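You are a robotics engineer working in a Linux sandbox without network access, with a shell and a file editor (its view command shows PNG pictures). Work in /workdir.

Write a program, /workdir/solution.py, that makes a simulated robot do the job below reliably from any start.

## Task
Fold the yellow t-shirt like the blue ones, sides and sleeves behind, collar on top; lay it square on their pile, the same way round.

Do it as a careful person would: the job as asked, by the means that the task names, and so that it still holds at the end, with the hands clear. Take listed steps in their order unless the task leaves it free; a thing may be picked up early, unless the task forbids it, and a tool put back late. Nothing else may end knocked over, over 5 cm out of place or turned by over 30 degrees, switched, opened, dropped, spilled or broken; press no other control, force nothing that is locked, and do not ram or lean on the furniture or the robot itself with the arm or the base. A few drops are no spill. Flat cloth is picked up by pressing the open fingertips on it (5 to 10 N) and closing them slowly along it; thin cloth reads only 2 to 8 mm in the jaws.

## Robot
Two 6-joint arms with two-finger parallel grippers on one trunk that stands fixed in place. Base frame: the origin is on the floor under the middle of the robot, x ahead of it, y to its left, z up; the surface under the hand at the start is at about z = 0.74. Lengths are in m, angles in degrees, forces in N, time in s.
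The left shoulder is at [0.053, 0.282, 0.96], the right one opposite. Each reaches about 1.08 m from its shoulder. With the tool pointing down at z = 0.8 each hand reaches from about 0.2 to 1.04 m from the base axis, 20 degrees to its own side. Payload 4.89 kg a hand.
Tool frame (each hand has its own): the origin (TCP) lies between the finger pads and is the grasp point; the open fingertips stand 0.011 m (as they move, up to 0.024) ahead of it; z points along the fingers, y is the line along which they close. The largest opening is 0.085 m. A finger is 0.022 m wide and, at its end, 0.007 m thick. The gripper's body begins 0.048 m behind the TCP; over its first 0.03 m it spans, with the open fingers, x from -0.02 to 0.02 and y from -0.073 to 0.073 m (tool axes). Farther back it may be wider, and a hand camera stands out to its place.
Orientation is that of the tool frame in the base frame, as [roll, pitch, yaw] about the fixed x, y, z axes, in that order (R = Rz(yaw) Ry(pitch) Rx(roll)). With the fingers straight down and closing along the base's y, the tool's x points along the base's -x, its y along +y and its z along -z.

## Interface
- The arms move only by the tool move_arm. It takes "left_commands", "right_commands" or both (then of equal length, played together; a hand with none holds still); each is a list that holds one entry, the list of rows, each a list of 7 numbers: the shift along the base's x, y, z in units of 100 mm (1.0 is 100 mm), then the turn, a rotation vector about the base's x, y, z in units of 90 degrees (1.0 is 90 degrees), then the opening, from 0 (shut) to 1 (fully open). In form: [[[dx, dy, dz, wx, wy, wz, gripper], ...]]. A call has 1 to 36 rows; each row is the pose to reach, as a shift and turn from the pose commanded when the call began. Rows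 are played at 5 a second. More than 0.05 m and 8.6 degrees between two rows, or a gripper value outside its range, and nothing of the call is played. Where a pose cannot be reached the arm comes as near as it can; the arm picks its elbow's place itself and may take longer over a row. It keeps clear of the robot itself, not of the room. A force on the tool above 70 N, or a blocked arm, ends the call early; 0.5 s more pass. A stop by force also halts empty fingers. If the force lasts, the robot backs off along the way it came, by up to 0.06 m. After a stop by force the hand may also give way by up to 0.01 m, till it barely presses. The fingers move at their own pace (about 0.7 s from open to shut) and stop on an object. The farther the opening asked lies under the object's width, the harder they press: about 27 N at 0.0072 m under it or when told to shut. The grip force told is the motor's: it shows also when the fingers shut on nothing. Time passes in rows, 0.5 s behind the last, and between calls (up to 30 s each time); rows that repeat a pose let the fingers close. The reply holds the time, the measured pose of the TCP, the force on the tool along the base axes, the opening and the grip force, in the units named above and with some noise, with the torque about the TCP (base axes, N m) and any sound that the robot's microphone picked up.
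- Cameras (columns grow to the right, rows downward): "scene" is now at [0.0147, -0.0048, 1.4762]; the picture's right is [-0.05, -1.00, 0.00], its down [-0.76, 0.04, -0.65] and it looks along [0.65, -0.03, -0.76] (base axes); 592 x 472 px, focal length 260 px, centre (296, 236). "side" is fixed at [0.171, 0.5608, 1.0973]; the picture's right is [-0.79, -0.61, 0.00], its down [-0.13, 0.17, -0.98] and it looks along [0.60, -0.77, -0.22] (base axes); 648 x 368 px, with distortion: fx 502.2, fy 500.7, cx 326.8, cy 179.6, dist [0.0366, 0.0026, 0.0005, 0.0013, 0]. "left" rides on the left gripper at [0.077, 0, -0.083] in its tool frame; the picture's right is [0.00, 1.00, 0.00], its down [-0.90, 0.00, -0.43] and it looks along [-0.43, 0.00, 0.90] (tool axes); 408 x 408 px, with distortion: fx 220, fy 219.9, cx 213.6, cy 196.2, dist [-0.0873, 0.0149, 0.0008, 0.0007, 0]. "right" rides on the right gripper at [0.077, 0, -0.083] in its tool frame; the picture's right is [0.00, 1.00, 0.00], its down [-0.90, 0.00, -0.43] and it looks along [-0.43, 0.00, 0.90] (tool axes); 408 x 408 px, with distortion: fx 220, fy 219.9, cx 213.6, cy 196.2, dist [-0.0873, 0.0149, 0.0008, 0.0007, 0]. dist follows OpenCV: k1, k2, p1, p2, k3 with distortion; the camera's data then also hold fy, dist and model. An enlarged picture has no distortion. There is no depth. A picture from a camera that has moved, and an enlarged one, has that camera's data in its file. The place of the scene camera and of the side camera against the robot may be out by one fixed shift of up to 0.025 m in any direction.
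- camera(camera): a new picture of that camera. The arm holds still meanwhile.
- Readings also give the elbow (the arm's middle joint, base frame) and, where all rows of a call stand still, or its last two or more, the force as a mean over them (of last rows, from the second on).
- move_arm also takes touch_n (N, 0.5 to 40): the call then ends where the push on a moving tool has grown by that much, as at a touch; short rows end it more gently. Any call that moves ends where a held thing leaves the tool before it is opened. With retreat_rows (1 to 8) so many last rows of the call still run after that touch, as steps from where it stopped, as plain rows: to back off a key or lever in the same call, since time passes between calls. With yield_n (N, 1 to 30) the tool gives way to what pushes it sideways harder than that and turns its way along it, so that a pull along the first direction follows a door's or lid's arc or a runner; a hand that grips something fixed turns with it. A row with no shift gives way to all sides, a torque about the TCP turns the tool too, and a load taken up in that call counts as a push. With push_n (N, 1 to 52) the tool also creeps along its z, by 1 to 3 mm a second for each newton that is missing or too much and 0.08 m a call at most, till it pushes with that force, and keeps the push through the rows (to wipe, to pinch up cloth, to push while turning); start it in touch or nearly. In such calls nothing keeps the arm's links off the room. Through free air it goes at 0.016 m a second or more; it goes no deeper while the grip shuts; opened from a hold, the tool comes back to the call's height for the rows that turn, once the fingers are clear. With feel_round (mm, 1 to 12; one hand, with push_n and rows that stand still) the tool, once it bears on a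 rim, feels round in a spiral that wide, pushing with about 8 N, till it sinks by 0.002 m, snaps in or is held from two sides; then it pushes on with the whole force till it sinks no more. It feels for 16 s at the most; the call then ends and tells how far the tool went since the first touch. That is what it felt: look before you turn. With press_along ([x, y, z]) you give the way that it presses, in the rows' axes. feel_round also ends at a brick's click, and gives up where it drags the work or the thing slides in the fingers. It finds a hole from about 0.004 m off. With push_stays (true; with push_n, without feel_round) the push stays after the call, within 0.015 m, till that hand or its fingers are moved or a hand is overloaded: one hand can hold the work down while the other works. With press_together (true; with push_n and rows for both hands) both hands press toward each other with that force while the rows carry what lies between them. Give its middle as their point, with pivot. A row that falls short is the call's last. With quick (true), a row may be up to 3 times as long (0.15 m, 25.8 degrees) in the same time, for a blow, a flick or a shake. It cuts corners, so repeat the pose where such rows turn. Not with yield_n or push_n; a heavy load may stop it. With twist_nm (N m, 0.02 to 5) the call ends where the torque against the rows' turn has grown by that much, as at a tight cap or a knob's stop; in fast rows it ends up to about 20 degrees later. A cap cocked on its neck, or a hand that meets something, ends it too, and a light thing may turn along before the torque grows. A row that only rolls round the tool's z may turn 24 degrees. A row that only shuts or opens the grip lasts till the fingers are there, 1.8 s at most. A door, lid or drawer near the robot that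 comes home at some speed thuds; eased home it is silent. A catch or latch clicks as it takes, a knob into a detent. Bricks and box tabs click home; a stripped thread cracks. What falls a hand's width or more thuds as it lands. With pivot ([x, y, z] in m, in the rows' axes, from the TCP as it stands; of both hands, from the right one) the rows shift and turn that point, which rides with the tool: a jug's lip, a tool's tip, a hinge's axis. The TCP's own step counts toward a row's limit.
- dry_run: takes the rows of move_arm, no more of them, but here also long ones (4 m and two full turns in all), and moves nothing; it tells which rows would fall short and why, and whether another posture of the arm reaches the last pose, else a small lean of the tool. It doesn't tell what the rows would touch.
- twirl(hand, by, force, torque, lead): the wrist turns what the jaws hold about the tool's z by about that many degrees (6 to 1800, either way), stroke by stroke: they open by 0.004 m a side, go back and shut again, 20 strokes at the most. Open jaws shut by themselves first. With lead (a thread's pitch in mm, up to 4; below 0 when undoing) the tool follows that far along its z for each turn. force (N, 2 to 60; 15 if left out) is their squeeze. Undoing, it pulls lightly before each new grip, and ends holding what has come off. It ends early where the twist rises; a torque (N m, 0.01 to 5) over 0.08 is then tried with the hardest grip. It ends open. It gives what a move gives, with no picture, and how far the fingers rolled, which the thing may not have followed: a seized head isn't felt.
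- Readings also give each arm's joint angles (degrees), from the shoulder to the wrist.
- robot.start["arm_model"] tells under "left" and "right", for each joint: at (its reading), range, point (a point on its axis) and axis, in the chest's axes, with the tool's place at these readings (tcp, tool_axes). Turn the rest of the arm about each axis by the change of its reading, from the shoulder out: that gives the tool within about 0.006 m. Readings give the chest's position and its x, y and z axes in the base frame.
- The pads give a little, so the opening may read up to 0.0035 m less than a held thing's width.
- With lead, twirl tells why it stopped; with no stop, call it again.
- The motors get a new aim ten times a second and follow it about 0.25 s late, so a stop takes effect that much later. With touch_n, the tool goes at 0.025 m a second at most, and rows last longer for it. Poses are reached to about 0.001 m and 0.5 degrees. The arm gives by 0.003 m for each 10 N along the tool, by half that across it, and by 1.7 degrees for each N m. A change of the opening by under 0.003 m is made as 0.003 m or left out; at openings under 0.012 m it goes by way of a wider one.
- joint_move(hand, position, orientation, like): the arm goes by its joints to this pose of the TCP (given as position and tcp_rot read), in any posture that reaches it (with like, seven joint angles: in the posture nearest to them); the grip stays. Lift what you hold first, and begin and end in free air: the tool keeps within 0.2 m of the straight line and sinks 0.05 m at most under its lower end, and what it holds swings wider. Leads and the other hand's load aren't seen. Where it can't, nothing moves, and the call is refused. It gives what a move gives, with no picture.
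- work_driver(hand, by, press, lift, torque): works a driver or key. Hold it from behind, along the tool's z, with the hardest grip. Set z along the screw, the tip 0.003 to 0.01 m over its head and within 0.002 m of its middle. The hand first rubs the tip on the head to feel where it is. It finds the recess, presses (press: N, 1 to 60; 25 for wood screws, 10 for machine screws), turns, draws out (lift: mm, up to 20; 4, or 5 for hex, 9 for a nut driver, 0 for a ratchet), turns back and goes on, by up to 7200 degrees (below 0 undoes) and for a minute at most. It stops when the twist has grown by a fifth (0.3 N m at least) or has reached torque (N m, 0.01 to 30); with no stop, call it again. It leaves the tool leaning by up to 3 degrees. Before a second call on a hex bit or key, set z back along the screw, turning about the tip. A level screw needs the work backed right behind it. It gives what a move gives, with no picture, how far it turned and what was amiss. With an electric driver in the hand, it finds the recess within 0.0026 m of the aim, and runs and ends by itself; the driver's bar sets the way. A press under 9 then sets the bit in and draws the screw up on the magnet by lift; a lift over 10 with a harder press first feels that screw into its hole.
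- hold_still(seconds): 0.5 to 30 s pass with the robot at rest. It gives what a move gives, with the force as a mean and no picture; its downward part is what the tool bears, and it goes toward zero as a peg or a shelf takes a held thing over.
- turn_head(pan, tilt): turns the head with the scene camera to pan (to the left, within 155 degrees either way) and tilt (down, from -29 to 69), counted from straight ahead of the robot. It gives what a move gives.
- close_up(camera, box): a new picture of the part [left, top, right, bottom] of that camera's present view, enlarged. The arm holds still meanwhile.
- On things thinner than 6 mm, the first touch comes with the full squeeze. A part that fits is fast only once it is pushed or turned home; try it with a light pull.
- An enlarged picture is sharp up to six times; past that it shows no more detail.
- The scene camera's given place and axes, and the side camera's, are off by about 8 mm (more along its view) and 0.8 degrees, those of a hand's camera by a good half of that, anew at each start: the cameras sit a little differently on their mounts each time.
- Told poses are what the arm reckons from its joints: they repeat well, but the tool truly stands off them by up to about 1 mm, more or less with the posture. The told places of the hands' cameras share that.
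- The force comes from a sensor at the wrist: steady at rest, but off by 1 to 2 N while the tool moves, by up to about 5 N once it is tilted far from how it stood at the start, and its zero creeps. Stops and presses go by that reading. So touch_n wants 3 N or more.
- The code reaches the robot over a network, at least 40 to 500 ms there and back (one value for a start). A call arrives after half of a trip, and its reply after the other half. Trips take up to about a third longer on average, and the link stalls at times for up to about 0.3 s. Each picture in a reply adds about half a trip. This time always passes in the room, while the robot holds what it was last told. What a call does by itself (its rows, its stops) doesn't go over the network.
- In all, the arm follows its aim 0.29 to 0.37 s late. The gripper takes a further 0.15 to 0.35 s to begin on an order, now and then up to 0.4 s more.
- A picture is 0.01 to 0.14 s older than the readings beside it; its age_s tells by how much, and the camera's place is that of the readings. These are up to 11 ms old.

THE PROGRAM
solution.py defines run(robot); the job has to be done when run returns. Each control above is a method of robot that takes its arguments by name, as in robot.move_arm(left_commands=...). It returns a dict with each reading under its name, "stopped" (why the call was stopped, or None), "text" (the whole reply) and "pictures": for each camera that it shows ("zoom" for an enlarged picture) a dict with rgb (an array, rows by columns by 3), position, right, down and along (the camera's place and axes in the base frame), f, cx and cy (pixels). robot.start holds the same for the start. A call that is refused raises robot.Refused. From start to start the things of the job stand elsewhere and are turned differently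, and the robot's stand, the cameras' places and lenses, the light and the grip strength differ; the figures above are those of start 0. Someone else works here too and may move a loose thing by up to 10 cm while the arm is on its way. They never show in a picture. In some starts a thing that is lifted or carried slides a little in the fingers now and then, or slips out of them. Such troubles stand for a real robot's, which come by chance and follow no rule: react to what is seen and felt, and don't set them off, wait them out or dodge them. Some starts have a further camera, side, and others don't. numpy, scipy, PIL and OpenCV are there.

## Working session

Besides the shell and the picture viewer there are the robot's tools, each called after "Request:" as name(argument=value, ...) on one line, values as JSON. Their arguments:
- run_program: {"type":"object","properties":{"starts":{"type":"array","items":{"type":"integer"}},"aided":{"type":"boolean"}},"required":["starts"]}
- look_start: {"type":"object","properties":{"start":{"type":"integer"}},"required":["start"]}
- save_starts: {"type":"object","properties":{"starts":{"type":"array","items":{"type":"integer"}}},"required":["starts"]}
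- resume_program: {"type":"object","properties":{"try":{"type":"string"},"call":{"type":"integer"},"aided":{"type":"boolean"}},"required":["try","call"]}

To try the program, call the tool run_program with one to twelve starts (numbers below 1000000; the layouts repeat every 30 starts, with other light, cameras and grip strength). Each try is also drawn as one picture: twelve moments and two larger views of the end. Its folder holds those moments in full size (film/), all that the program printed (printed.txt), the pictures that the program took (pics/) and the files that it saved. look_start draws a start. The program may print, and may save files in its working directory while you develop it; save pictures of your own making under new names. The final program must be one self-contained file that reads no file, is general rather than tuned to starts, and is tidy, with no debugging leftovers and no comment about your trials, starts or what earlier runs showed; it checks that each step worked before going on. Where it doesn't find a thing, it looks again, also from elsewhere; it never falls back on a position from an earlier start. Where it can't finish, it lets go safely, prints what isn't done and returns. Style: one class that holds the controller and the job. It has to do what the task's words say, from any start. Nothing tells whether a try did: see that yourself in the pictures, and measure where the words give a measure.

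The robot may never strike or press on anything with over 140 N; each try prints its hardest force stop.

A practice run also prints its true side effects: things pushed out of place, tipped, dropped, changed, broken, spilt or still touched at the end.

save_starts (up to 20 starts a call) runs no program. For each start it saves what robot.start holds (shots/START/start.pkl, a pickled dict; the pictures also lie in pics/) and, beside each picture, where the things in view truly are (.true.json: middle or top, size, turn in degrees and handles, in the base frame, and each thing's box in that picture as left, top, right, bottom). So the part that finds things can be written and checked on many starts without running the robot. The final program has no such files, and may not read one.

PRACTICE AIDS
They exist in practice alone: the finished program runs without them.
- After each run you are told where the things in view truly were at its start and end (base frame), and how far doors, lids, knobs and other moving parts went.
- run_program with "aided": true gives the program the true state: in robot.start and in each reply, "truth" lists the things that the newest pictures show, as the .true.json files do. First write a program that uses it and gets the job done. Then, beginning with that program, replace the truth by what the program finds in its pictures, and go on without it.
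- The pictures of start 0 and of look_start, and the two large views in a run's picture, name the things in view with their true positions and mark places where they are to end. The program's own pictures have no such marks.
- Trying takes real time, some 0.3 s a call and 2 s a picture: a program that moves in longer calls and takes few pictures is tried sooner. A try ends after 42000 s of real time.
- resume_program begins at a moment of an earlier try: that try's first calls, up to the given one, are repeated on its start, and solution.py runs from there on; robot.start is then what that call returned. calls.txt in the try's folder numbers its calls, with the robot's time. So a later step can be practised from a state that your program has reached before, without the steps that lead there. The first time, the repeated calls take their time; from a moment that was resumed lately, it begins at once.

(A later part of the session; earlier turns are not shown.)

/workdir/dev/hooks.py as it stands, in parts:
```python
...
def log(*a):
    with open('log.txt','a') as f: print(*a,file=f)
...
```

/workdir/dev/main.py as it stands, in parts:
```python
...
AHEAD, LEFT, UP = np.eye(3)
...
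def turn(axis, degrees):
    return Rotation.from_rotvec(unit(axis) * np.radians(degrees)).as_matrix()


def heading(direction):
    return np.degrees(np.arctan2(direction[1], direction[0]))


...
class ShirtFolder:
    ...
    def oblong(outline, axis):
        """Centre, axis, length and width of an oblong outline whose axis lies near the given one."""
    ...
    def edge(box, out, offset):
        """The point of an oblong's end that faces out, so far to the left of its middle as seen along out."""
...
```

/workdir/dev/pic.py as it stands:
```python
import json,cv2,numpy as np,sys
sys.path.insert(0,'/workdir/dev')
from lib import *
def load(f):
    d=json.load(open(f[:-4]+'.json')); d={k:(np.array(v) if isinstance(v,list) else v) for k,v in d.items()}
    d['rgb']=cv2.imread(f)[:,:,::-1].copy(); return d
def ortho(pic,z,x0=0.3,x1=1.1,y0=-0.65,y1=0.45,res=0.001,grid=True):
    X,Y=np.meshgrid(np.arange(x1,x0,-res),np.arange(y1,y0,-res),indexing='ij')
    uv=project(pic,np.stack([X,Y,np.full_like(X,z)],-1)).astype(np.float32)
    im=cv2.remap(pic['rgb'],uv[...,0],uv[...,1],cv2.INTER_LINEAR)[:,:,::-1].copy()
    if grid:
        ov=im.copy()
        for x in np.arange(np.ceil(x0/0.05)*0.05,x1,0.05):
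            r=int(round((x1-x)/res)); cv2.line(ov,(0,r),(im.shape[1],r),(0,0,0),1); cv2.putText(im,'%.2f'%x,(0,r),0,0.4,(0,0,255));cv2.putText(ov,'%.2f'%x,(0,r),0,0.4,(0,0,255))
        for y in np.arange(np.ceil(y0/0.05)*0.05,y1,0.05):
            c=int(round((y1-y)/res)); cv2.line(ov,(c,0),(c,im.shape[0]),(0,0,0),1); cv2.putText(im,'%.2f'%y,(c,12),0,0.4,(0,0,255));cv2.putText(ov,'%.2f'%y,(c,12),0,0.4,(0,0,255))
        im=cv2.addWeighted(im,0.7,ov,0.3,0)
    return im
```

Request:
run_program(starts=[64,88,83,70,77,69,65,66,71,79,73,80], aided=true)

```text
start 64: the program ran to its end; ended at 214 s after 111 calls; force stops 0; side effects: none; picture: runs/014_start64/film.png
truly, at the start (base frame, m): yellow t-shirt middle [0.709, -0.081, 0.742], its own corners (two of the hem, then the upper outer ends) [[0.48, -0.25, 0.742], [0.475, 0.082, 0.742], [0.82, 0.173, 0.743], [0.827, -0.331, 0.743]], the middle of its top edge [0.912, -0.078, 0.742], 100% lying open; folded blue t-shirt middle [0.553, -0.51, 0.771], turned -90.0 degrees; folded blue t-shirt middle [0.563, -0.507, 0.75], turned -92.0 degrees
truly, at the end (base frame, m): yellow t-shirt middle [0.544, -0.512, 0.794], its own corners (two of the hem, then the upper outer ends) [[0.634, -0.469, 0.786], [0.628, -0.542, 0.786], [0.583, -0.512, 0.79], [0.587, -0.559, 0.804]], the middle of its top edge [0.664, -0.522, 0.783], 29% lying open; folded blue t-shirt middle [0.553, -0.51, 0.771], turned -90.0 degrees; folded blue t-shirt middle [0.563, -0.507, 0.75], turned -92.0 degrees
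truly, parts that move: door lever turns from 0 (shut) to 40 (open) degrees: -0 at the start, -0 to -0 on the way, -0 at the end
The yellow shirt lies folded on the pile.

start 88: the program ran to its end; ended at 200 s after 111 calls; force stops 0; side effects: none; picture: runs/014_start88/film.png
truly, at the start (base frame, m): yellow t-shirt middle [0.671, -0.104, 0.742], its own corners (two of the hem, then the upper outer ends) [[0.421, -0.24, 0.742], [0.462, 0.091, 0.742], [0.816, 0.132, 0.743], [0.753, -0.368, 0.743]], the middle of its top edge [0.872, -0.129, 0.742], 100% lying open; folded blue t-shirt middle [0.497, -0.484, 0.771], turned -96.0 degrees; folded blue t-shirt middle [0.507, -0.487, 0.75], turned -99.0 degrees
truly, at the end (base frame, m): yellow t-shirt middle [0.493, -0.485, 0.793], its own corners (two of the hem, then the upper outer ends) [[0.587, -0.446, 0.787], [0.574, -0.567, 0.786], [0.549, -0.471, 0.786], [0.529, -0.529, 0.792]], the middle of its top edge [0.612, -0.487, 0.783], 31% lying open; folded blue t-shirt middle [0.496, -0.484, 0.771], turned -96.0 degrees; folded blue t-shirt middle [0.507, -0.487, 0.75], turned -99.0 degrees
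truly, parts that move: door lever turns from 0 (shut) to 40 (open) degrees: -0 at the start, -0 to -0 on the way, -0 at the end
The yellow shirt lies folded on the pile.

start 83: the program ran to its end; ended at 181 s after 112 calls; force stops 0; side effects: none; picture: runs/014_start83/film.png
truly, at the start (base frame, m): yellow t-shirt middle [0.695, -0.105, 0.742], its own corners (two of the hem, then the upper outer ends) [[0.465, -0.273, 0.742], [0.462, 0.06, 0.742], [0.808, 0.148, 0.743], [0.812, -0.356, 0.743]], the middle of its top edge [0.898, -0.104, 0.742], 100% lying open; folded blue t-shirt middle [0.56, -0.492, 0.771], turned -83.0 degrees; folded blue t-shirt middle [0.572, -0.483, 0.75], turned -85.0 degrees
truly, at the end (base frame, m): yellow t-shirt middle [0.559, -0.495, 0.794], its own corners (two of the hem, then the upper outer ends) [[0.644, -0.445, 0.787], [0.647, -0.55, 0.788], [0.587, -0.472, 0.786], [0.609, -0.487, 0.79]], the middle of its top edge [0.679, -0.49, 0.78], 30% lying open; folded blue t-shirt middle [0.56, -0.492, 0.771], turned -83.0 degrees; folded blue t-shirt middle [0.572, -0.483, 0.75], turned -85.0 degrees
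truly, parts that move: door lever turns from 0 (shut) to 40 (open) degrees: -0 at the start, -0 to -0 on the way, -0 at the end
The yellow shirt lies folded on the pile.

start 70: the program ran to its end; ended at 183 s after 113 calls; force stops 0; side effects: none; picture: runs/014_start70/film.png
truly, at the start (base frame, m): yellow t-shirt middle [0.637, -0.103, 0.742], its own corners (two of the hem, then the upper outer ends) [[0.426, -0.295, 0.742], [0.388, 0.036, 0.742], [0.722, 0.161, 0.743], [0.78, -0.34, 0.743]], the middle of its top edge [0.839, -0.08, 0.742], 100% lying open; folded blue t-shirt middle [0.547, -0.491, 0.771], turned -83.0 degrees; folded blue t-shirt middle [0.558, -0.482, 0.75], turned -85.0 degrees
truly, at the end (base frame, m): yellow t-shirt middle [0.544, -0.495, 0.793], its own corners (two of the hem, then the upper outer ends) [[0.622, -0.424, 0.786], [0.63, -0.53, 0.786], [0.592, -0.458, 0.787], [0.596, -0.535, 0.799]], the middle of its top edge [0.664, -0.489, 0.781], 30% lying open; folded blue t-shirt middle [0.547, -0.491, 0.771], turned -83.0 degrees; folded blue t-shirt middle [0.558, -0.482, 0.75], turned -85.0 degrees
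The yellow shirt lies folded on the pile.

start 77: the program ran to its end; ended at 182 s after 110 calls; force stops 0; side effects: none; picture: runs/014_start77/film.png
truly, at the start (base frame, m): yellow t-shirt middle [0.612, -0.054, 0.742], its own corners (two of the hem, then the upper outer ends) [[0.366, -0.198, 0.742], [0.397, 0.134, 0.742], [0.75, 0.187, 0.743], [0.703, -0.316, 0.743]], the middle of its top edge [0.814, -0.073, 0.742], 100% lying open; folded blue t-shirt middle [0.5, -0.422, 0.771], turned -84.0 degrees; folded blue t-shirt middle [0.512, -0.413, 0.75], turned -87.0 degrees
truly, at the end (base frame, m): yellow t-shirt middle [0.494, -0.42, 0.793], its own corners (two of the hem, then the upper outer ends) [[0.569, -0.364, 0.786], [0.58, -0.468, 0.785], [0.528, -0.371, 0.791], [0.537, -0.458, 0.795]], the middle of its top edge [0.617, -0.403, 0.78], 30% lying open; folded blue t-shirt middle [0.5, -0.421, 0.771], turned -84.0 degrees; folded blue t-shirt middle [0.512, -0.413, 0.75], turned -87.0 degrees
truly, parts that move: door lever turns from 0 (shut) to 40 (open) degrees: -0 at the start, -0 to -0 on the way, -0 at the end
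The yellow shirt lies folded on the pile.

start 69: the program ran to its end; ended at 176 s after 110 calls; force stops 0; side effects: none; picture: runs/014_start69/film.png
truly, at the start (base frame, m): yellow t-shirt middle [0.605, -0.05, 0.742], its own corners (two of the hem, then the upper outer ends) [[0.363, -0.2, 0.742], [0.386, 0.132, 0.742], [0.737, 0.194, 0.743], [0.702, -0.31, 0.743]], the middle of its top edge [0.807, -0.064, 0.742], 100% lying open; folded blue t-shirt middle [0.507, -0.428, 0.771], turned -91.0 degrees; folded blue t-shirt middle [0.517, -0.426, 0.75], turned -94.0 degrees
truly, at the end (base frame, m): yellow t-shirt middle [0.499, -0.427, 0.794], its own corners (two of the hem, then the upper outer ends) [[0.59, -0.376, 0.788], [0.582, -0.474, 0.79], [0.546, -0.38, 0.791], [0.536, -0.477, 0.803]], the middle of its top edge [0.618, -0.43, 0.783], 28% lying open; folded blue t-shirt middle [0.507, -0.428, 0.771], turned -91.0 degrees; folded blue t-shirt middle [0.517, -0.426, 0.75], turned -94.0 degrees
The yellow shirt lies folded on the pile.

start 65: the program ran to its end; ended at 183 s after 111 calls; force stops 0; side effects: none; picture: runs/014_start65/film.png
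truly, at the start (base frame, m): yellow t-shirt middle [0.719, 0.094, 0.742], its own corners (two of the hem, then the upper outer ends) [[0.479, -0.06, 0.742], [0.497, 0.273, 0.742], [0.848, 0.339, 0.743], [0.82, -0.165, 0.743]], the middle of its top edge [0.922, 0.082, 0.742], 100% lying open; folded blue t-shirt middle [0.539, -0.294, 0.771], turned -84.0 degrees; folded blue t-shirt middle [0.551, -0.286, 0.75], turned -87.0 degrees; door lever middle [1.022, 0.611, 1.021], turned to -0.0 degrees (shut 0.0, open 40.0)
truly, at the end (base frame, m): yellow t-shirt middle [0.535, -0.299, 0.795], its own corners (two of the hem, then the upper outer ends) [[0.607, -0.215, 0.789], [0.618, -0.339, 0.786], [0.579, -0.304, 0.788], [0.581, -0.327, 0.794]], the middle of its top edge [0.659, -0.292, 0.779], 30% lying open; folded blue t-shirt middle [0.539, -0.294, 0.771], turned -84.0 degrees; folded blue t-shirt middle [0.551, -0.286, 0.75], turned -87.0 degrees
truly, parts that move: door lever turns from 0 (shut) to 40 (open) degrees: -0 at the start, -0 to -0 on the way, -0 at the end
The yellow shirt lies folded on the pile.

start 66: the program ran to its end; ended at 196 s after 110 calls; force stops 0; side effects: none; picture: runs/014_start66/film.png
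truly, at the start (base frame, m): yellow t-shirt middle [0.717, 0.106, 0.742], its own corners (two of the hem, then the upper outer ends) [[0.5, -0.08, 0.742], [0.472, 0.252, 0.742], [0.81, 0.367, 0.743], [0.853, -0.136, 0.743]], the middle of its top edge [0.919, 0.122, 0.742], 100% lying open; folded blue t-shirt middle [0.612, -0.283, 0.771], turned -80.0 degrees; folded blue t-shirt middle [0.623, -0.271, 0.75], turned -83.0 degrees
truly, at the end (base frame, m): yellow t-shirt middle [0.61, -0.281, 0.793], its own corners (two of the hem, then the upper outer ends) [[0.689, -0.203, 0.786], [0.71, -0.321, 0.786], [0.642, -0.237, 0.786], [0.657, -0.314, 0.802]], the middle of its top edge [0.725, -0.257, 0.782], 29% lying open; folded blue t-shirt middle [0.612, -0.283, 0.771], turned -80.0 degrees; folded blue t-shirt middle [0.623, -0.271, 0.75], turned -83.0 degrees
The yellow shirt lies folded on the pile.

start 71: the program ran to its end; ended at 173 s after 113 calls; force stops 0; side effects: none; picture: runs/014_start71/film.png
truly, at the start (base frame, m): yellow t-shirt middle [0.67, 0.106, 0.742], its own corners (two of the hem, then the upper outer ends) [[0.444, -0.067, 0.742], [0.434, 0.266, 0.742], [0.777, 0.362, 0.743], [0.792, -0.143, 0.743]], the middle of its top edge [0.873, 0.112, 0.742], 100% lying open; folded blue t-shirt middle [0.595, -0.292, 0.771], turned -82.0 degrees; folded blue t-shirt middle [0.606, -0.282, 0.75], turned -84.0 degrees
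truly, at the end (base frame, m): yellow t-shirt middle [0.593, -0.296, 0.793], its own corners (two of the hem, then the upper outer ends) [[0.661, -0.193, 0.786], [0.674, -0.332, 0.785], [0.635, -0.255, 0.791], [0.646, -0.325, 0.796]], the middle of its top edge [0.716, -0.288, 0.775], 32% lying open; folded blue t-shirt middle [0.595, -0.292, 0.771], turned -82.0 degrees; folded blue t-shirt middle [0.606, -0.282, 0.75], turned -84.0 degrees
truly, parts that move: door lever turns from 0 (shut) to 40 (open) degrees: -0 at the start, -0 to -0 on the way, -0 at the end
The yellow shirt lies folded on the pile.

start 79: the program ran to its end; ended at 181 s after 109 calls; force stops 0; side effects: none; picture: runs/014_start79/film.png
truly, at the start (base frame, m): yellow t-shirt middle [0.601, -0.068, 0.742], its own corners (two of the hem, then the upper outer ends) [[0.38, -0.248, 0.742], [0.36, 0.084, 0.742], [0.7, 0.191, 0.743], [0.731, -0.312, 0.743]], the middle of its top edge [0.804, -0.055, 0.742], 100% lying open; folded blue t-shirt middle [0.646, -0.466, 0.771], turned -90.0 degrees; folded blue t-shirt middle [0.656, -0.463, 0.75], turned -92.0 degrees
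truly, at the end (base frame, m): yellow t-shirt middle [0.644, -0.468, 0.794], its own corners (two of the hem, then the upper outer ends) [[0.732, -0.418, 0.789], [0.736, -0.521, 0.792], [0.692, -0.431, 0.789], [0.698, -0.506, 0.807]], the middle of its top edge [0.763, -0.474, 0.78], 30% lying open; folded blue t-shirt middle [0.645, -0.466, 0.771], turned -90.0 degrees; folded blue t-shirt middle [0.656, -0.463, 0.75], turned -92.0 degrees
The yellow shirt lies folded on the pile.

start 73: the program ran to its end; ended at 180 s after 112 calls; force stops 0; side effects: none; picture: runs/014_start73/film.png
truly, at the start (base frame, m): yellow t-shirt middle [0.712, -0.097, 0.742], its own corners (two of the hem, then the upper outer ends) [[0.494, -0.281, 0.742], [0.468, 0.05, 0.742], [0.807, 0.163, 0.743], [0.846, -0.34, 0.743]], the middle of its top edge [0.914, -0.081, 0.742], 100% lying open; folded blue t-shirt middle [0.585, -0.471, 0.771], turned -88.0 degrees; folded blue t-shirt middle [0.595, -0.466, 0.75], turned -91.0 degrees
truly, at the end (base frame, m): yellow t-shirt middle [0.582, -0.468, 0.793], its own corners (two of the hem, then the upper outer ends) [[0.66, -0.425, 0.786], [0.679, -0.527, 0.785], [0.621, -0.429, 0.796], [0.625, -0.511, 0.794]], the middle of its top edge [0.704, -0.457, 0.78], 30% lying open; folded blue t-shirt middle [0.585, -0.471, 0.771], turned -88.0 degrees; folded blue t-shirt middle [0.595, -0.466, 0.75], turned -91.0 degrees
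The yellow shirt lies folded on the pile.

start 80: the program ran to its end; ended at 197 s after 110 calls; force stops 0; side effects: none; picture: runs/014_start80/film.png
truly, at the start (base frame, m): yellow t-shirt middle [0.68, -0.109, 0.742], its own corners (two of the hem, then the upper outer ends) [[0.436, -0.258, 0.742], [0.462, 0.074, 0.742], [0.814, 0.133, 0.743], [0.775, -0.37, 0.743]], the middle of its top edge [0.882, -0.125, 0.742], 100% lying open; folded blue t-shirt middle [0.541, -0.473, 0.771], turned -91.0 degrees; folded blue t-shirt middle [0.551, -0.471, 0.75], turned -94.0 degrees
truly, at the end (base frame, m): yellow t-shirt middle [0.533, -0.47, 0.793], its own corners (two of the hem, then the upper outer ends) [[0.624, -0.431, 0.789], [0.622, -0.524, 0.785], [0.575, -0.415, 0.79], [0.554, -0.508, 0.795]], the middle of its top edge [0.655, -0.464, 0.783], 29% lying open; folded blue t-shirt middle [0.54, -0.473, 0.771], turned -91.0 degrees; folded blue t-shirt middle [0.551, -0.471, 0.75], turned -94.0 degrees
truly, parts that move: door lever turns from 0 (shut) to 40 (open) degrees: -0 at the start, -0 to -0 on the way, -0 at the end
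The yellow shirt lies folded on the pile.
```

```bash
cd /workdir; cp dev/main.py dev/main_014.py; python3 dev/crop.py 014 end all 380 4; cp dev/m.png dev/m1.png; python3 dev/crop.py 014 ends all 380 4; cp dev/m.png dev/m2.png
for s in 64 65 66 69 70 71 73 77 79 80 83 88; do echo == $s $(grep "^layout" runs/014_start$s/log.txt); grep "^way\|^packet\|^end\|^pile3\|False t=\|^dry" runs/014_start$s/log.txt | grep -v touch_n | cut -c1-170; done
```

```text
== 64 layout 4 {}
way [0.0, 0.0]
way [0.0, 16.0]
packet1 c [0.693, -0.083] yaw 0.6 L 0.442 W 0.183 span 0.185
way [0.16]
packet2 c [0.644, -0.085] yaw 1.5 L 0.230 W 0.187 span 0.190
pile3 c [0.55, -0.509] yaw 0.5 L 0.221 W 0.180 span 0.183
packet3 c [0.645, -0.085] yaw -175.5 L 0.230 W 0.185 span 0.189
way [70, 15, 33]
end c [0.555, -0.513] yaw -3.1 L 0.235 W 0.189 span 0.199
== 65 layout 5 {}
way [0.02, 16.0]
way [0.0, 0.0]
packet1 c [0.699, 0.077] yaw -3.3 L 0.440 W 0.188 span 0.195
way [0.15]
packet2 c [0.661, 0.08] yaw -2.4 L 0.234 W 0.193 span 0.196
pile3 c [0.538, -0.295] yaw 6.0 L 0.222 W 0.181 span 0.185
packet3 c [0.661, 0.077] yaw -175.7 L 0.235 W 0.193 span 0.197
way [40, 0, 40]
end c [0.547, -0.3] yaw 4.7 L 0.235 W 0.199 span 0.207
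== 66 layout 6 {}
way [0.02, 16.0]
way [0.0, 0.0]
packet1 c [0.703, 0.09] yaw 5.7 L 0.442 W 0.186 span 0.190
way [0.19]
packet2 c [0.623, 0.085] yaw 5.9 L 0.230 W 0.194 span 0.197
pile3 c [0.611, -0.282] yaw 10.2 L 0.222 W 0.180 span 0.183
packet3 c [0.623, 0.083] yaw -164.4 L 0.230 W 0.192 span 0.196
way [40, 0, 40]
end c [0.62, -0.279] yaw 11.8 L 0.231 W 0.195 span 0.205
== 69 layout 9 {'HEM_ALLOWANCE': 0.001, 'SLEEVE_ALLOWANCE': 0.007}
way [0.0, 0.0]
way [0.0, 0.0]
packet1 c [0.588, -0.051] yaw -3.6 L 0.440 W 0.179 span 0.183
way [0.05]
packet2 c [0.649, -0.053] yaw -2.3 L 0.230 W 0.183 span 0.186
pile3 c [0.505, -0.426] yaw -1.2 L 0.222 W 0.180 span 0.183
packet3 c [0.648, -0.052] yaw -176.9 L 0.229 W 0.181 span 0.184
way [40, 0, 33]
end c [0.509, -0.428] yaw -1.3 L 0.232 W 0.181 span 0.196
== 70 layout 10 {}
way [0.0, 0.0]
way [0.0, 8.0]
packet1 c [0.621, -0.108] yaw 6.9 L 0.445 W 0.184 span 0.185
way [0.08]
packet2 c [0.65, -0.104] yaw 8.4 L 0.234 W 0.189 span 0.192
pile3 c [0.545, -0.491] yaw 7.0 L 0.220 W 0.181 span 0.185
packet3 c [0.647, -0.108] yaw -172.0 L 0.236 W 0.187 span 0.190
way [55, 10, 26]
end c [0.551, -0.495] yaw 4.6 L 0.234 W 0.195 span 0.207
== 71 layout 11 {'HALF_ALLOWANCE': 0.014}
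way [0.0, 16.0]
way [0.0, 0.0]
packet1 c [0.654, 0.107] yaw 2.7 L 0.444 W 0.180 span 0.184
way [0.14]
packet2 c [0.625, 0.108] yaw 4.0 L 0.238 W 0.186 span 0.189
pile3 c [0.593, -0.29] yaw 8.4 L 0.220 W 0.180 span 0.183
packet3 c [0.624, 0.109] yaw -166.4 L 0.238 W 0.186 span 0.188
way [40, 0, 40]
end c [0.601, -0.291] yaw 8.4 L 0.241 W 0.203 span 0.221
== 73 layout 13 {}
way [0.0, 0.0]
way [0.02, 16.0]
packet1 c [0.697, -0.087] yaw 4.2 L 0.444 W 0.185 span 0.188
way [0.16]
packet2 c [0.649, -0.094] yaw 3.7 L 0.229 W 0.188 span 0.192
pile3 c [0.584, -0.471] yaw 1.7 L 0.222 W 0.181 span 0.185
packet3 c [0.649, -0.093] yaw -172.0 L 0.231 W 0.186 span 0.189
way [70, 10, 40]
end c [0.593, -0.466] yaw 0.1 L 0.235 W 0.185 span 0.203
== 77 layout 17 {'HALF_ALLOWANCE': 0.014}
way [0.0, 0.0]
way [0.0, 0.0]
packet1 c [0.598, -0.055] yaw -5.1 L 0.444 W 0.184 span 0.187
way [0.06]
packet2 c [0.646, -0.06] yaw -5.6 L 0.233 W 0.187 span 0.190
pile3 c [0.499, -0.42] yaw 5.8 L 0.222 W 0.180 span 0.184
packet3 c [0.647, -0.059] yaw -167.5 L 0.234 W 0.184 span 0.187
way [40, 0, 26]
end c [0.505, -0.418] yaw 6.1 L 0.239 W 0.194 span 0.202
== 79 layout 19 {}
way [0.0, 0.0]
way [0.0, 0.0]
packet1 c [0.585, -0.072] yaw 3.7 L 0.443 W 0.182 span 0.195
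way [0.04]
packet2 c [0.657, -0.071] yaw 3.2 L 0.233 W 0.189 span 0.195
pile3 c [0.645, -0.464] yaw 0.7 L 0.222 W 0.180 span 0.183
packet3 c [0.658, -0.07] yaw -171.3 L 0.234 W 0.187 span 0.193
way [70, 20, 40]
end c [0.653, -0.469] yaw -1.9 L 0.233 W 0.193 span 0.205
== 80 layout 20 {'HEM_ALLOWANCE': 0.001, 'SLEEVE_ALLOWANCE': 0.007}
way [0.0, 0.0]
way [0.0, 16.0]
packet1 c [0.664, -0.114] yaw -5.0 L 0.442 W 0.176 span 0.178
way [0.16]
packet2 c [0.615, -0.111] yaw -4.5 L 0.230 W 0.180 span 0.183
pile3 c [0.538, -0.473] yaw -1.0 L 0.221 W 0.180 span 0.184
packet3 c [0.614, -0.112] yaw -174.3 L 0.231 W 0.178 span 0.181
way [55, 5, 33]
end c [0.547, -0.47] yaw -0.1 L 0.239 W 0.185 span 0.192
== 83 layout 23 {}
way [0.0, 0.0]
way [0.01, 16.0]
packet1 c [0.681, -0.101] yaw -0.2 L 0.442 W 0.184 span 0.188
way [0.16]
packet2 c [0.633, -0.102] yaw -0.6 L 0.230 W 0.191 span 0.196
pile3 c [0.56, -0.49] yaw 7.6 L 0.222 W 0.180 span 0.184
packet3 c [0.633, -0.103] yaw -172.3 L 0.231 W 0.188 span 0.193
way [70, 10, 33]
end c [0.568, -0.496] yaw 6.3 L 0.236 W 0.196 span 0.209
== 88 layout 28 {}
way [0.0, 0.0]
way [0.0, 16.0]
packet1 c [0.655, -0.106] yaw -7.8 L 0.442 W 0.185 span 0.188
way [0.15]
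packet2 c [0.616, -0.103] yaw -7.8 L 0.230 W 0.192 span 0.196
pile3 c [0.494, -0.483] yaw -5.6 L 0.220 W 0.180 span 0.184
packet3 c [0.614, -0.101] yaw -178.9 L 0.230 W 0.187 span 0.192
way [70, 0, 26]
end c [0.5, -0.486] yaw -4.6 L 0.236 W 0.199 span 0.210
```

View /workdir/dev/m1.png

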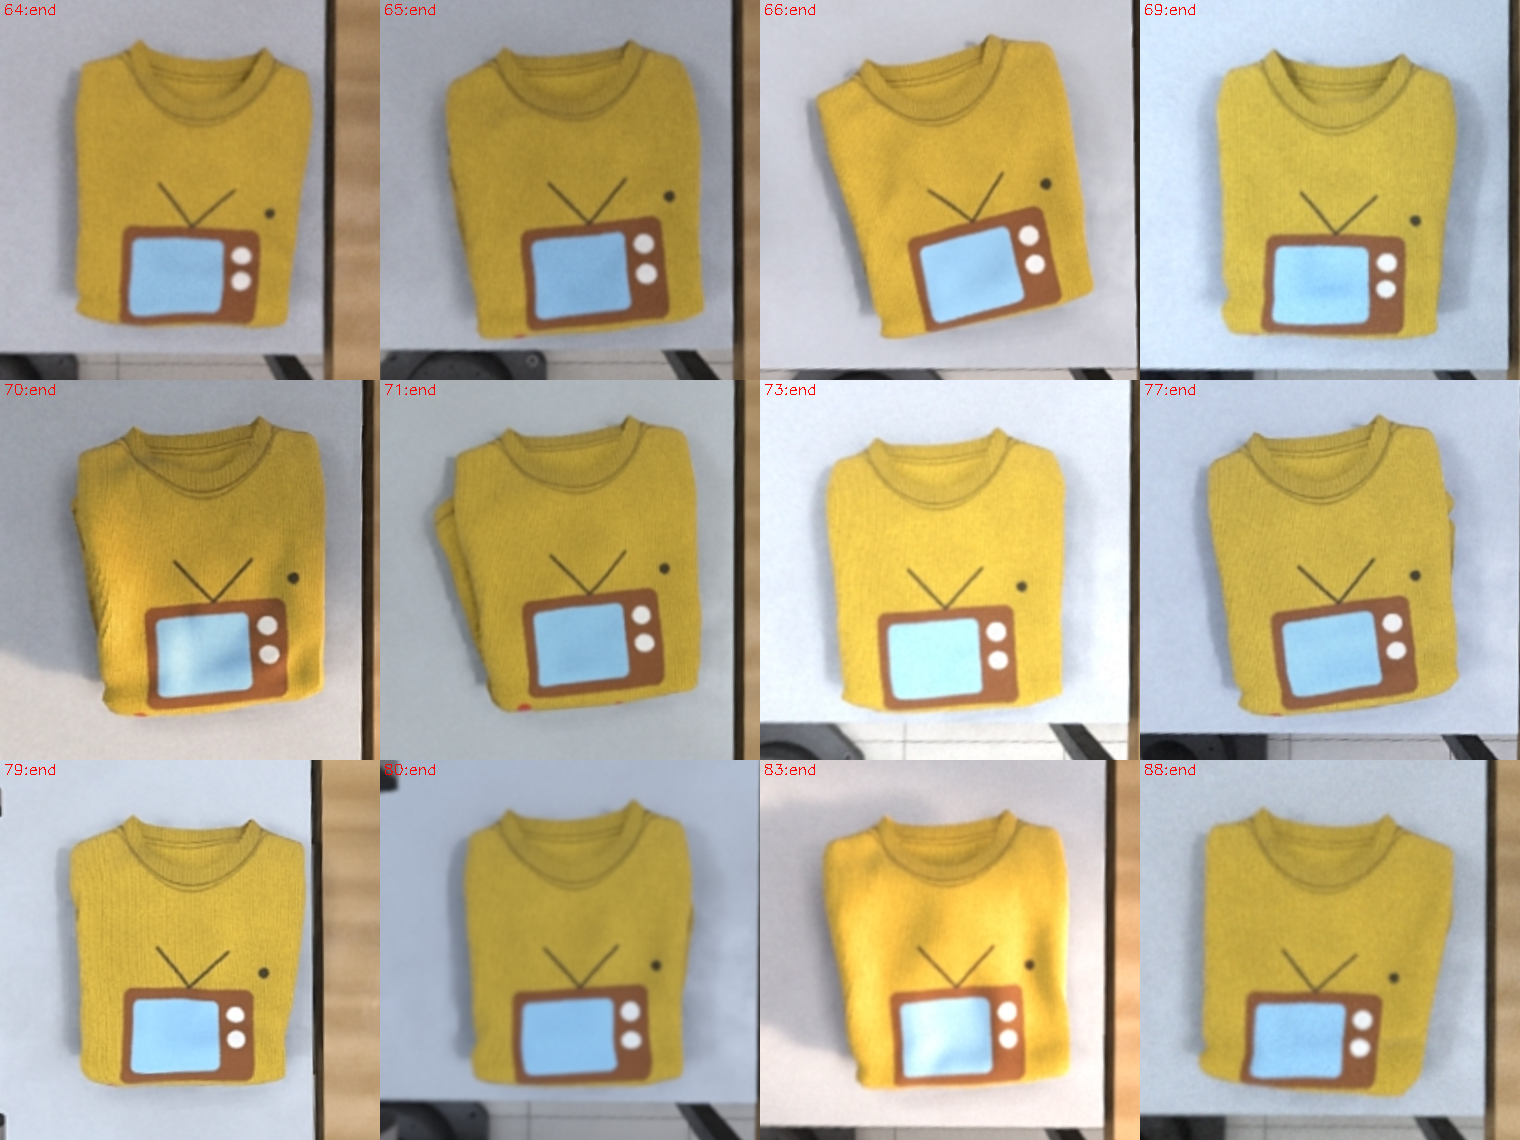

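View /workdir/dev/m2.png

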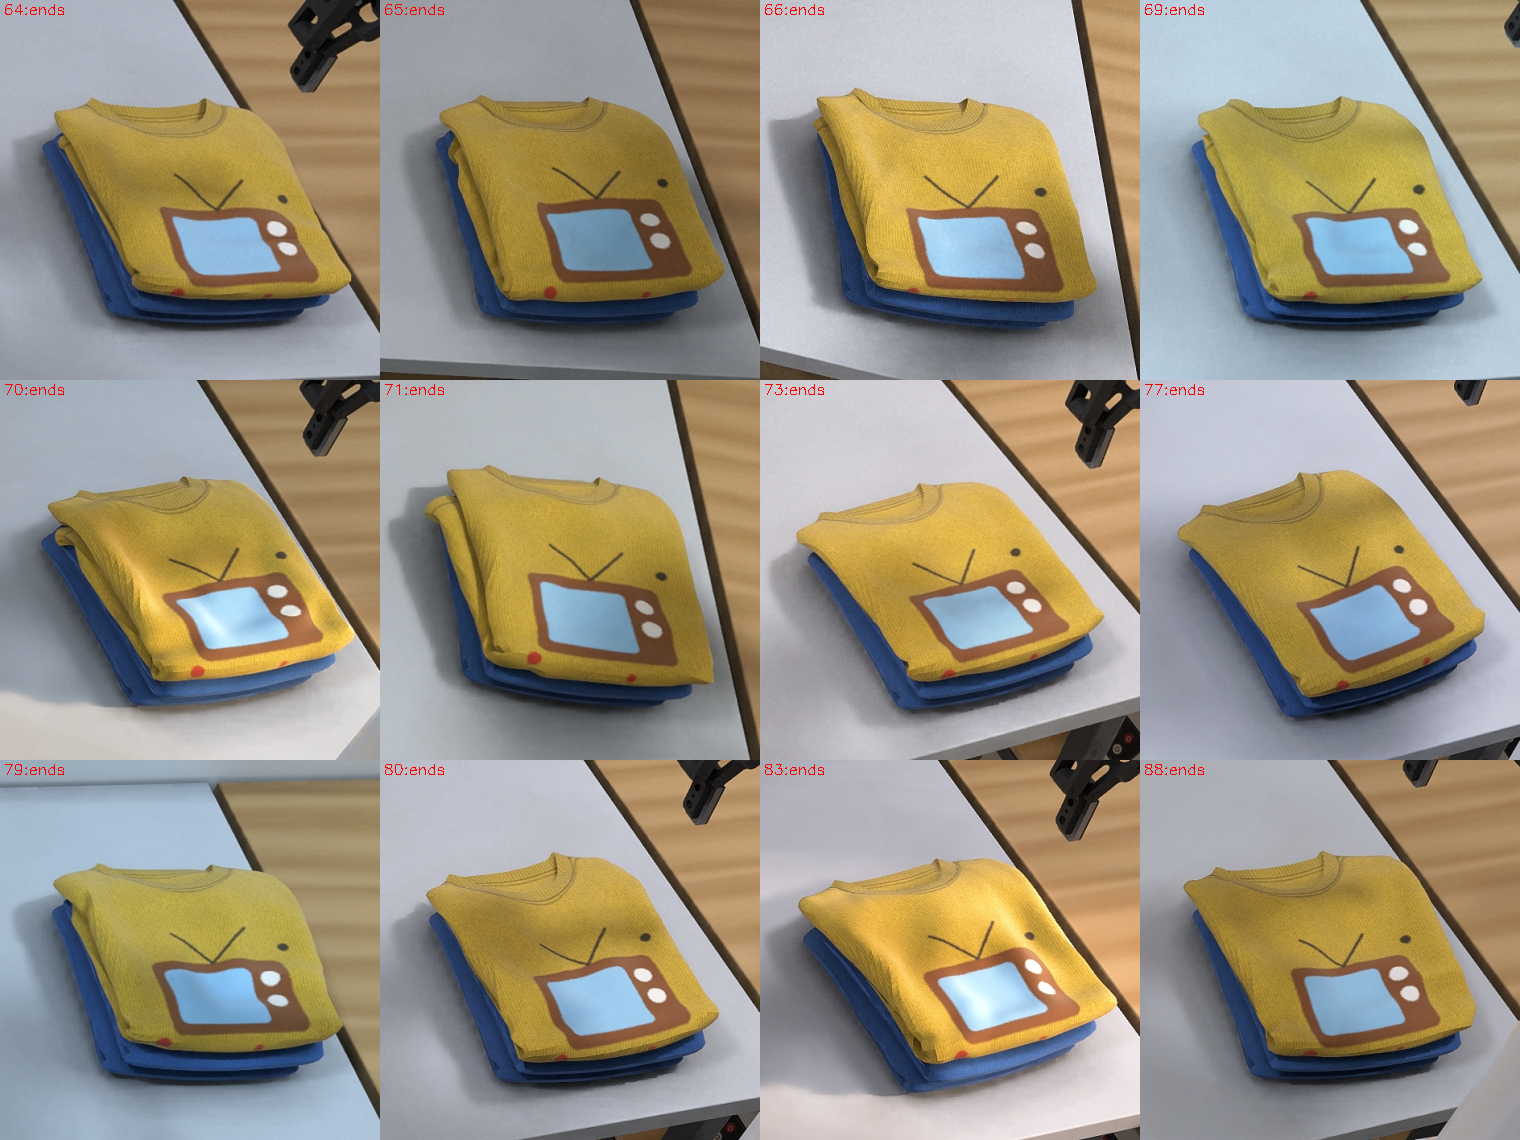

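```bash
cd /workdir; cat > dev/ev2.py <<'E'
import sys,glob,json,numpy as np
from scipy.spatial.transform import Rotation
def rz(d): return Rotation.from_euler('z',d,degrees=True).as_matrix()
for d in sorted(glob.glob(f'/workdir/runs/{sys.argv[1]}_start*'),key=lambda d:int(d.split('start')[-1])):
    L=[l for l in open(d+'/log.txt') if l.startswith('T end')]
    if not L: print(d,'no end'); continue
    T=json.loads(L[-1][6:]); y=T[0]; p=T[1]; R=rz(p['yaw']+90); c=np.array(p['centre'])
    f=lambda x:np.int32(np.round(((np.array(x)-c)@R)[...,:2]*1000)).tolist()
    o=(np.load(d+'/o_end.npy')-c)@R*1000
    print(d[-3:],'corners',f(y['corners']),'own',f(y['own_corners']),'neck',f(y['neck']),'top',y['top_z'],'open',y['lies_open'],'seen',np.int32(o.min(0)[:2]),np.int32(o.max(0)[:2]))
E
python3 dev/ev2.py 014; python3 dev/crop.py 014 packet1,packet2,packet3,end 71,70,65,77 380 4
```

```text
t64 corners [[-109, -80], [100, -103], [104, 89], [-97, 89]] own [[81, 41], [75, -32], [30, -2], [34, -49]] neck [111, -12] top 0.811 open 0.29 seen [-116 -105] [120  93]
t65 corners [[-105, 84], [-99, -90], [110, -102], [107, 89]] own [[76, 71], [74, -53], [39, -14], [38, -37]] neck [120, -11] top 0.816 open 0.3 seen [-110 -111] [125  95]
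t66 corners [[-103, 85], [-96, -87], [109, -94], [100, 105]] own [[90, 65], [90, -54], [38, 40], [39, -38]] neck [116, 6] top 0.813 open 0.29 seen [-108  -97] [123 107]
t69 corners [[-104, -81], [105, -91], [104, 91], [-107, 81]] own [[82, 53], [76, -45], [38, 49], [30, -48]] neck [111, 0] top 0.815 open 0.28 seen [-114  -97] [117  98]
t70 corners [[-98, 89], [-103, -85], [101, -111], [108, 89]] own [[83, 57], [78, -49], [49, 27], [43, -50]] neck [116, -12] top 0.814 open 0.3 seen [-113 -109] [122  97]
t71 corners [[-98, 85], [-104, -88], [107, -111], [113, 88]] own [[79, 89], [73, -51], [45, 31], [46, -40]] neck [120, -13] top 0.815 open 0.32 seen [-113 -107] [126 112]
t73 corners [[-95, 96], [-97, -88], [109, -91], [107, 100]] own [[77, 43], [92, -59], [37, 41], [39, -41]] neck [119, 10] top 0.81 open 0.3 seen [-110  -99] [125 103]
t77 corners [[-102, 89], [-98, -87], [114, -86], [107, 97]] own [[75, 49], [75, -55], [33, 47], [33, -41]] neck [118, 6] top 0.81 open 0.3 seen [-114  -99] [124 102]
t79 corners [[-101, 82], [-98, -84], [103, -108], [99, 100]] own [[87, 48], [91, -55], [47, 35], [53, -40]] neck [118, -8] top 0.815 open 0.3 seen [-107 -106] [126  98]
t80 corners [[-105, 89], [-99, -82], [114, -81], [97, 101]] own [[83, 43], [83, -50], [34, 59], [15, -35]] neck [115, 11] top 0.813 open 0.29 seen [-113  -92] [126 100]
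t83 corners [[-101, 81], [-105, -87], [98, -110], [114, 90]] own [[89, 36], [79, -68], [29, 17], [49, -1]] neck [118, -13] top 0.814 open 0.3 seen [-112 -109] [126  99]
t88 corners [[-103, -80], [105, -102], [97, 107], [-99, 89]] own [[87, 47], [86, -74], [51, 18], [38, -41]] neck [116, 9] top 0.813 open 0.31 seen [-111 -105] [124 106]
```

View /workdir/dev/m.png

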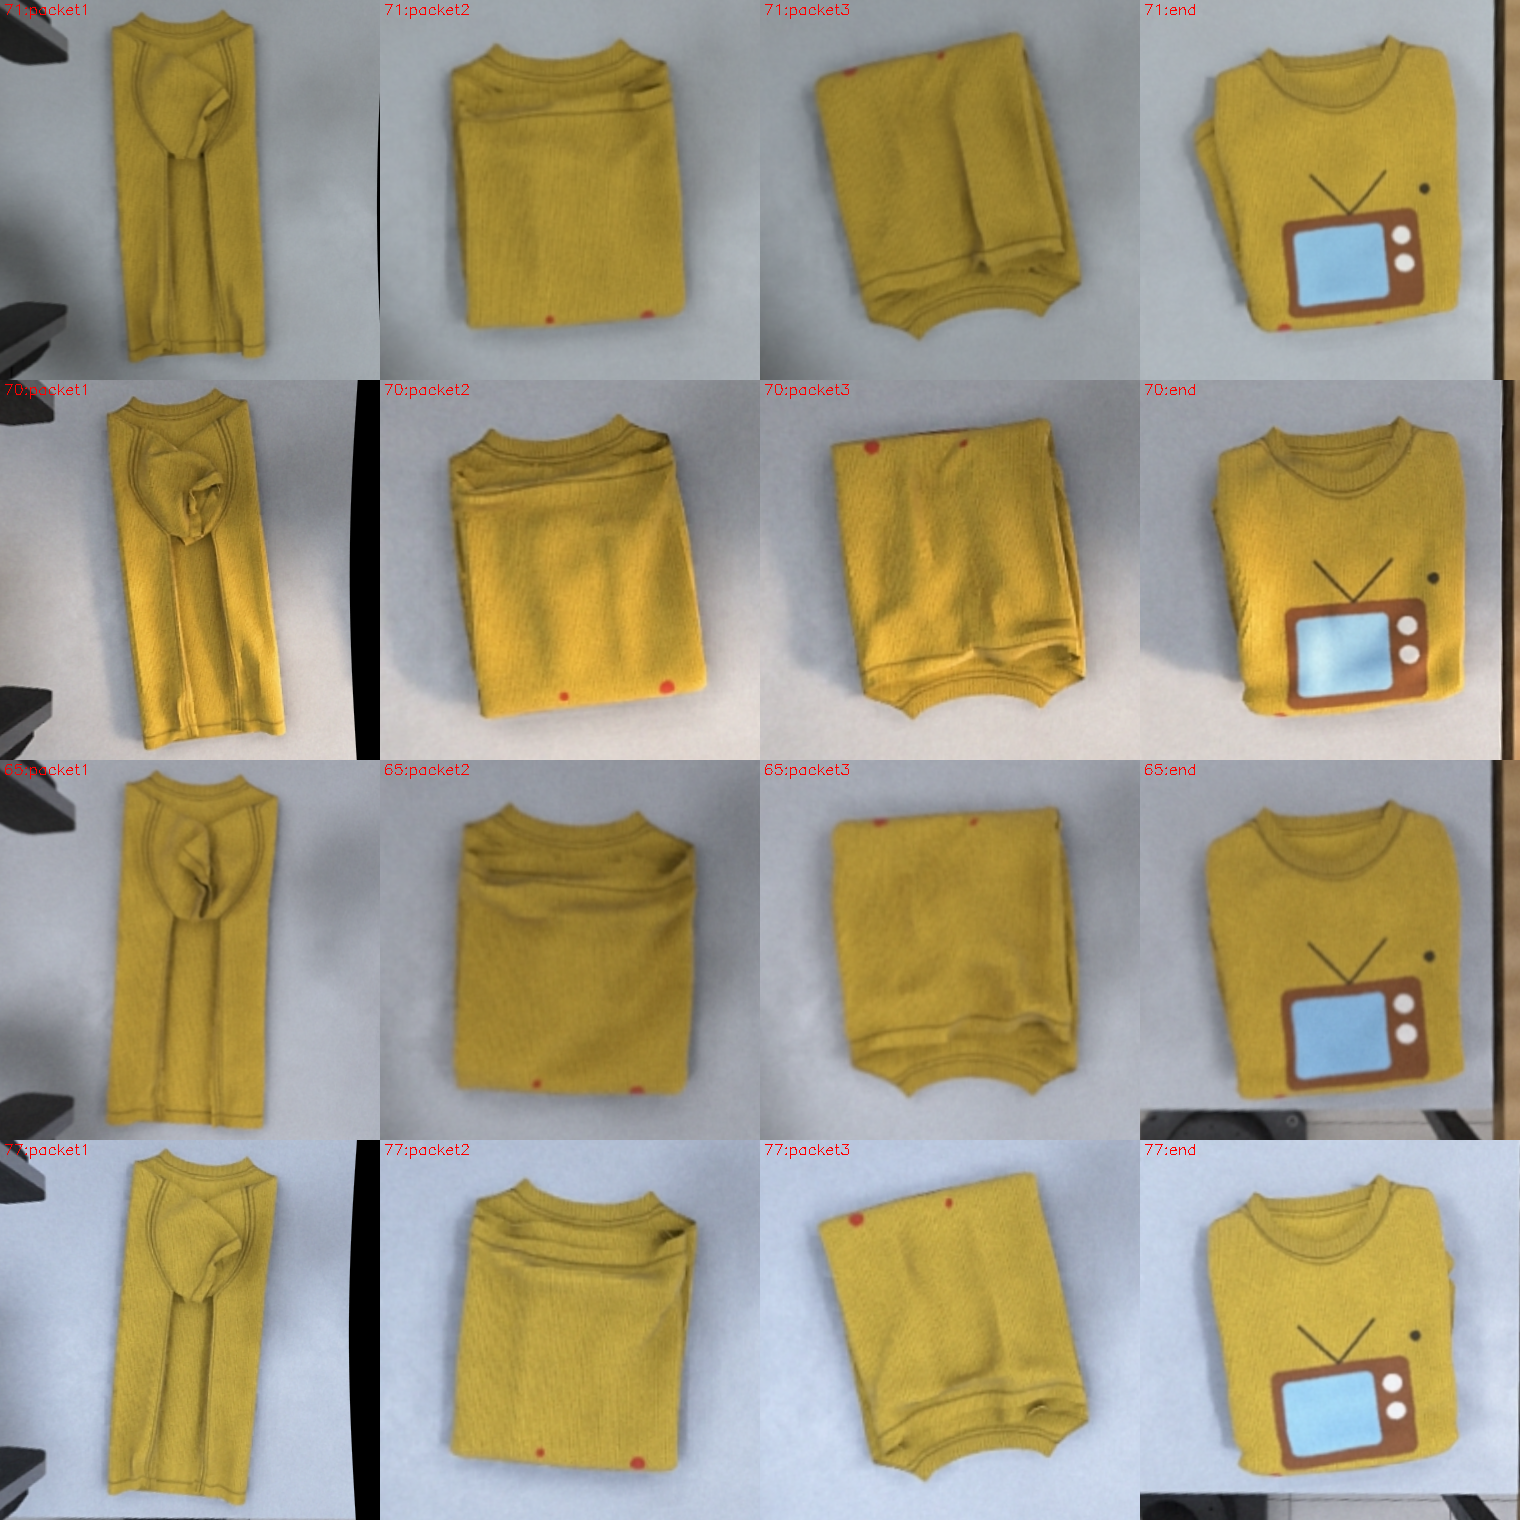

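```bash
cd /workdir; cat > /tmp/a1.py <<'E'
import sys,glob,json,re,numpy as np;sys.path[:0]=['/workdir/dev']
from main import *
F=ShirtFolder
for d in sorted(glob.glob('/workdir/runs/014_start*'))+[f'/workdir/runs/012_start{s}' for s in (36,37,41,43,48,49)]:
    log=open(d+'/log.txt').read().split('\n')
    T=json.loads([l for l in log if l.startswith('T end')][-1][6:]); y=T[0]; p=T[1]; R=turn(UP,p['yaw']+90); c=np.array(p['centre'])
    neck=(np.array(y['neck'])-c)@R
    pl=[l for l in log if re.match(r'packet\d',l)][-1].split(); name=pl[0]; yaw=float(pl[pl.index('yaw')+1])
    P=F.oblong(np.load(f'{d}/o_{name}.npy'),turn(UP,yaw)[:,0]); out=-P.axis; left=np.cross(UP,out)
    e=[F.edge(P,out,s*0.065) for s in (1,-1)]; skew=(e[0]-e[1])@out
    t=json.loads([l for l in log if l.startswith('T '+name)][-1].split(' ',2)[2])[0]
    nk=(np.array(t['neck'])-P.centre)@left
    i=max(k for k,l in enumerate(log) if l.startswith("play 9 {'push_n': 7}")); v=[np.array(eval(x)) for x in re.findall(r'[lr]:(\[.*?\])',log[i])]; w=re.findall(r' w(0\.\d+)',log[i])
    O=(P.outline-P.centre)@np.column_stack([out,left]); tips=[O[(s*O[:,1]>0.02)][np.argmin(O[(s*O[:,1]>0.02)][:,0])] for s in (1,-1)]
    way=[l for l in log if l.startswith('way')][-1]
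    print(d[-2:],'neck y %3.0f'%(neck[1]*1000),'| fold skew %4.1f'%(skew*1000),'true neck off %4.1f'%(nk*1000),'tips mid %4.1f tips skew %4.1f'%((tips[0][1]+tips[1][1])*500,(tips[0][0]-tips[1][0])*1000),'hands skew %4.1f'%((v[0]-v[1])@out*1000),w,way,'swing %.0f'%((p['yaw']+90-heading(out)+180)%360-180))
E
python3 /tmp/a1.py; ls runs/014_start71 | grep moved; python3 dev/crop.py 014 moved5 all 380 4
```

```text
64 neck y -12 | fold skew  3.0 true neck off -0.0 tips mid -1.4 tips skew  4.5 hands skew  4.5 ['0.008', '0.0077'] way [70, 15, 33] swing -5
65 neck y -11 | fold skew  2.8 true neck off -2.1 tips mid -5.0 tips skew  7.6 hands skew  2.6 ['0.0065', '0.0077'] way [40, 0, 40] swing 2
66 neck y   6 | fold skew -2.6 true neck off -6.4 tips mid -5.4 tips skew  3.3 hands skew -2.8 ['0.0076', '0.0076'] way [40, 0, 40] swing -6
69 neck y  -0 | fold skew -2.0 true neck off  0.7 tips mid  4.3 tips skew  4.6 hands skew -1.9 ['0.0067', '0.0079'] way [40, 0, 33] swing -4
70 neck y -12 | fold skew  1.5 true neck off  2.1 tips mid  2.0 tips skew  6.7 hands skew  2.2 ['0.0064', '0.008'] way [55, 10, 26] swing -1
71 neck y -13 | fold skew  1.6 true neck off  0.6 tips mid  0.5 tips skew  6.0 hands skew  1.6 ['0.0072', '0.0076'] way [40, 0, 40] swing -6
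73 neck y  10 | fold skew -4.8 true neck off  4.9 tips mid  3.3 tips skew  2.6 hands skew -4.3 ['0.0071', '0.0067'] way [70, 10, 40] swing -6
77 neck y   6 | fold skew -6.5 true neck off  1.5 tips mid  0.5 tips skew  2.8 hands skew -3.5 ['0.0068', '0.0068'] way [40, 0, 26] swing -7
79 neck y  -8 | fold skew -2.2 true neck off -1.4 tips mid -0.3 tips skew  6.5 hands skew -2.6 ['0.0067', '0.0063'] way [70, 20, 40] swing -9
80 neck y  11 | fold skew -2.9 true neck off  2.0 tips mid  0.4 tips skew  5.4 hands skew -3.2 ['0.0078', '0.007'] way [55, 5, 33] swing -7
83 neck y -13 | fold skew -0.1 true neck off  3.5 tips mid  3.6 tips skew  3.5 hands skew  3.3 ['0.0072', '0.0072'] way [70, 10, 33] swing -1
88 neck y   9 | fold skew -6.7 true neck off  6.9 tips mid  8.4 tips skew  4.0 hands skew -5.5 ['0.0079', '0.0067'] way [70, 0, 26] swing -7
36 neck y -12 | fold skew -0.5 true neck off -10.7 tips mid -9.0 tips skew  2.0 hands skew -0.4 ['0.007', '0.007'] way [40, 0, 35] swing 14
37 neck y -11 | fold skew -1.7 true neck off -1.9 tips mid -0.2 tips skew  4.2 hands skew -2.7 ['0.0065', '0.0068'] way [70, 0, 35] swing 14
41 neck y  -4 | fold skew -0.2 true neck off -9.1 tips mid -7.4 tips skew  5.3 hands skew  2.0 ['0.0075', '0.0072'] way [25, 0, 35] swing 6
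43 neck y  14 | fold skew -0.8 true neck off  8.2 tips mid  9.6 tips skew  3.0 hands skew -3.6 ['0.008', '0.0072'] way [40, 30, 15] swing 6
48 neck y  -0 | fold skew -4.4 true neck off  1.1 tips mid  0.5 tips skew  2.6 hands skew -3.8 ['0.0082', '0.0071'] way [40, 0, 35] swing 5
49 neck y   2 | fold skew  2.0 true neck off  5.4 tips mid  7.1 tips skew  7.7 hands skew  3.1 ['0.0085', '0.0082'] way [70, 25, 35] swing 10
v_moved1.json
v_moved1.png
v_moved2.json
v_moved2.png
v_moved3.json
v_moved3.png
v_moved4.json
v_moved4.png
v_moved5.json
v_moved5.png
v_moved6.json
v_moved6.png
```

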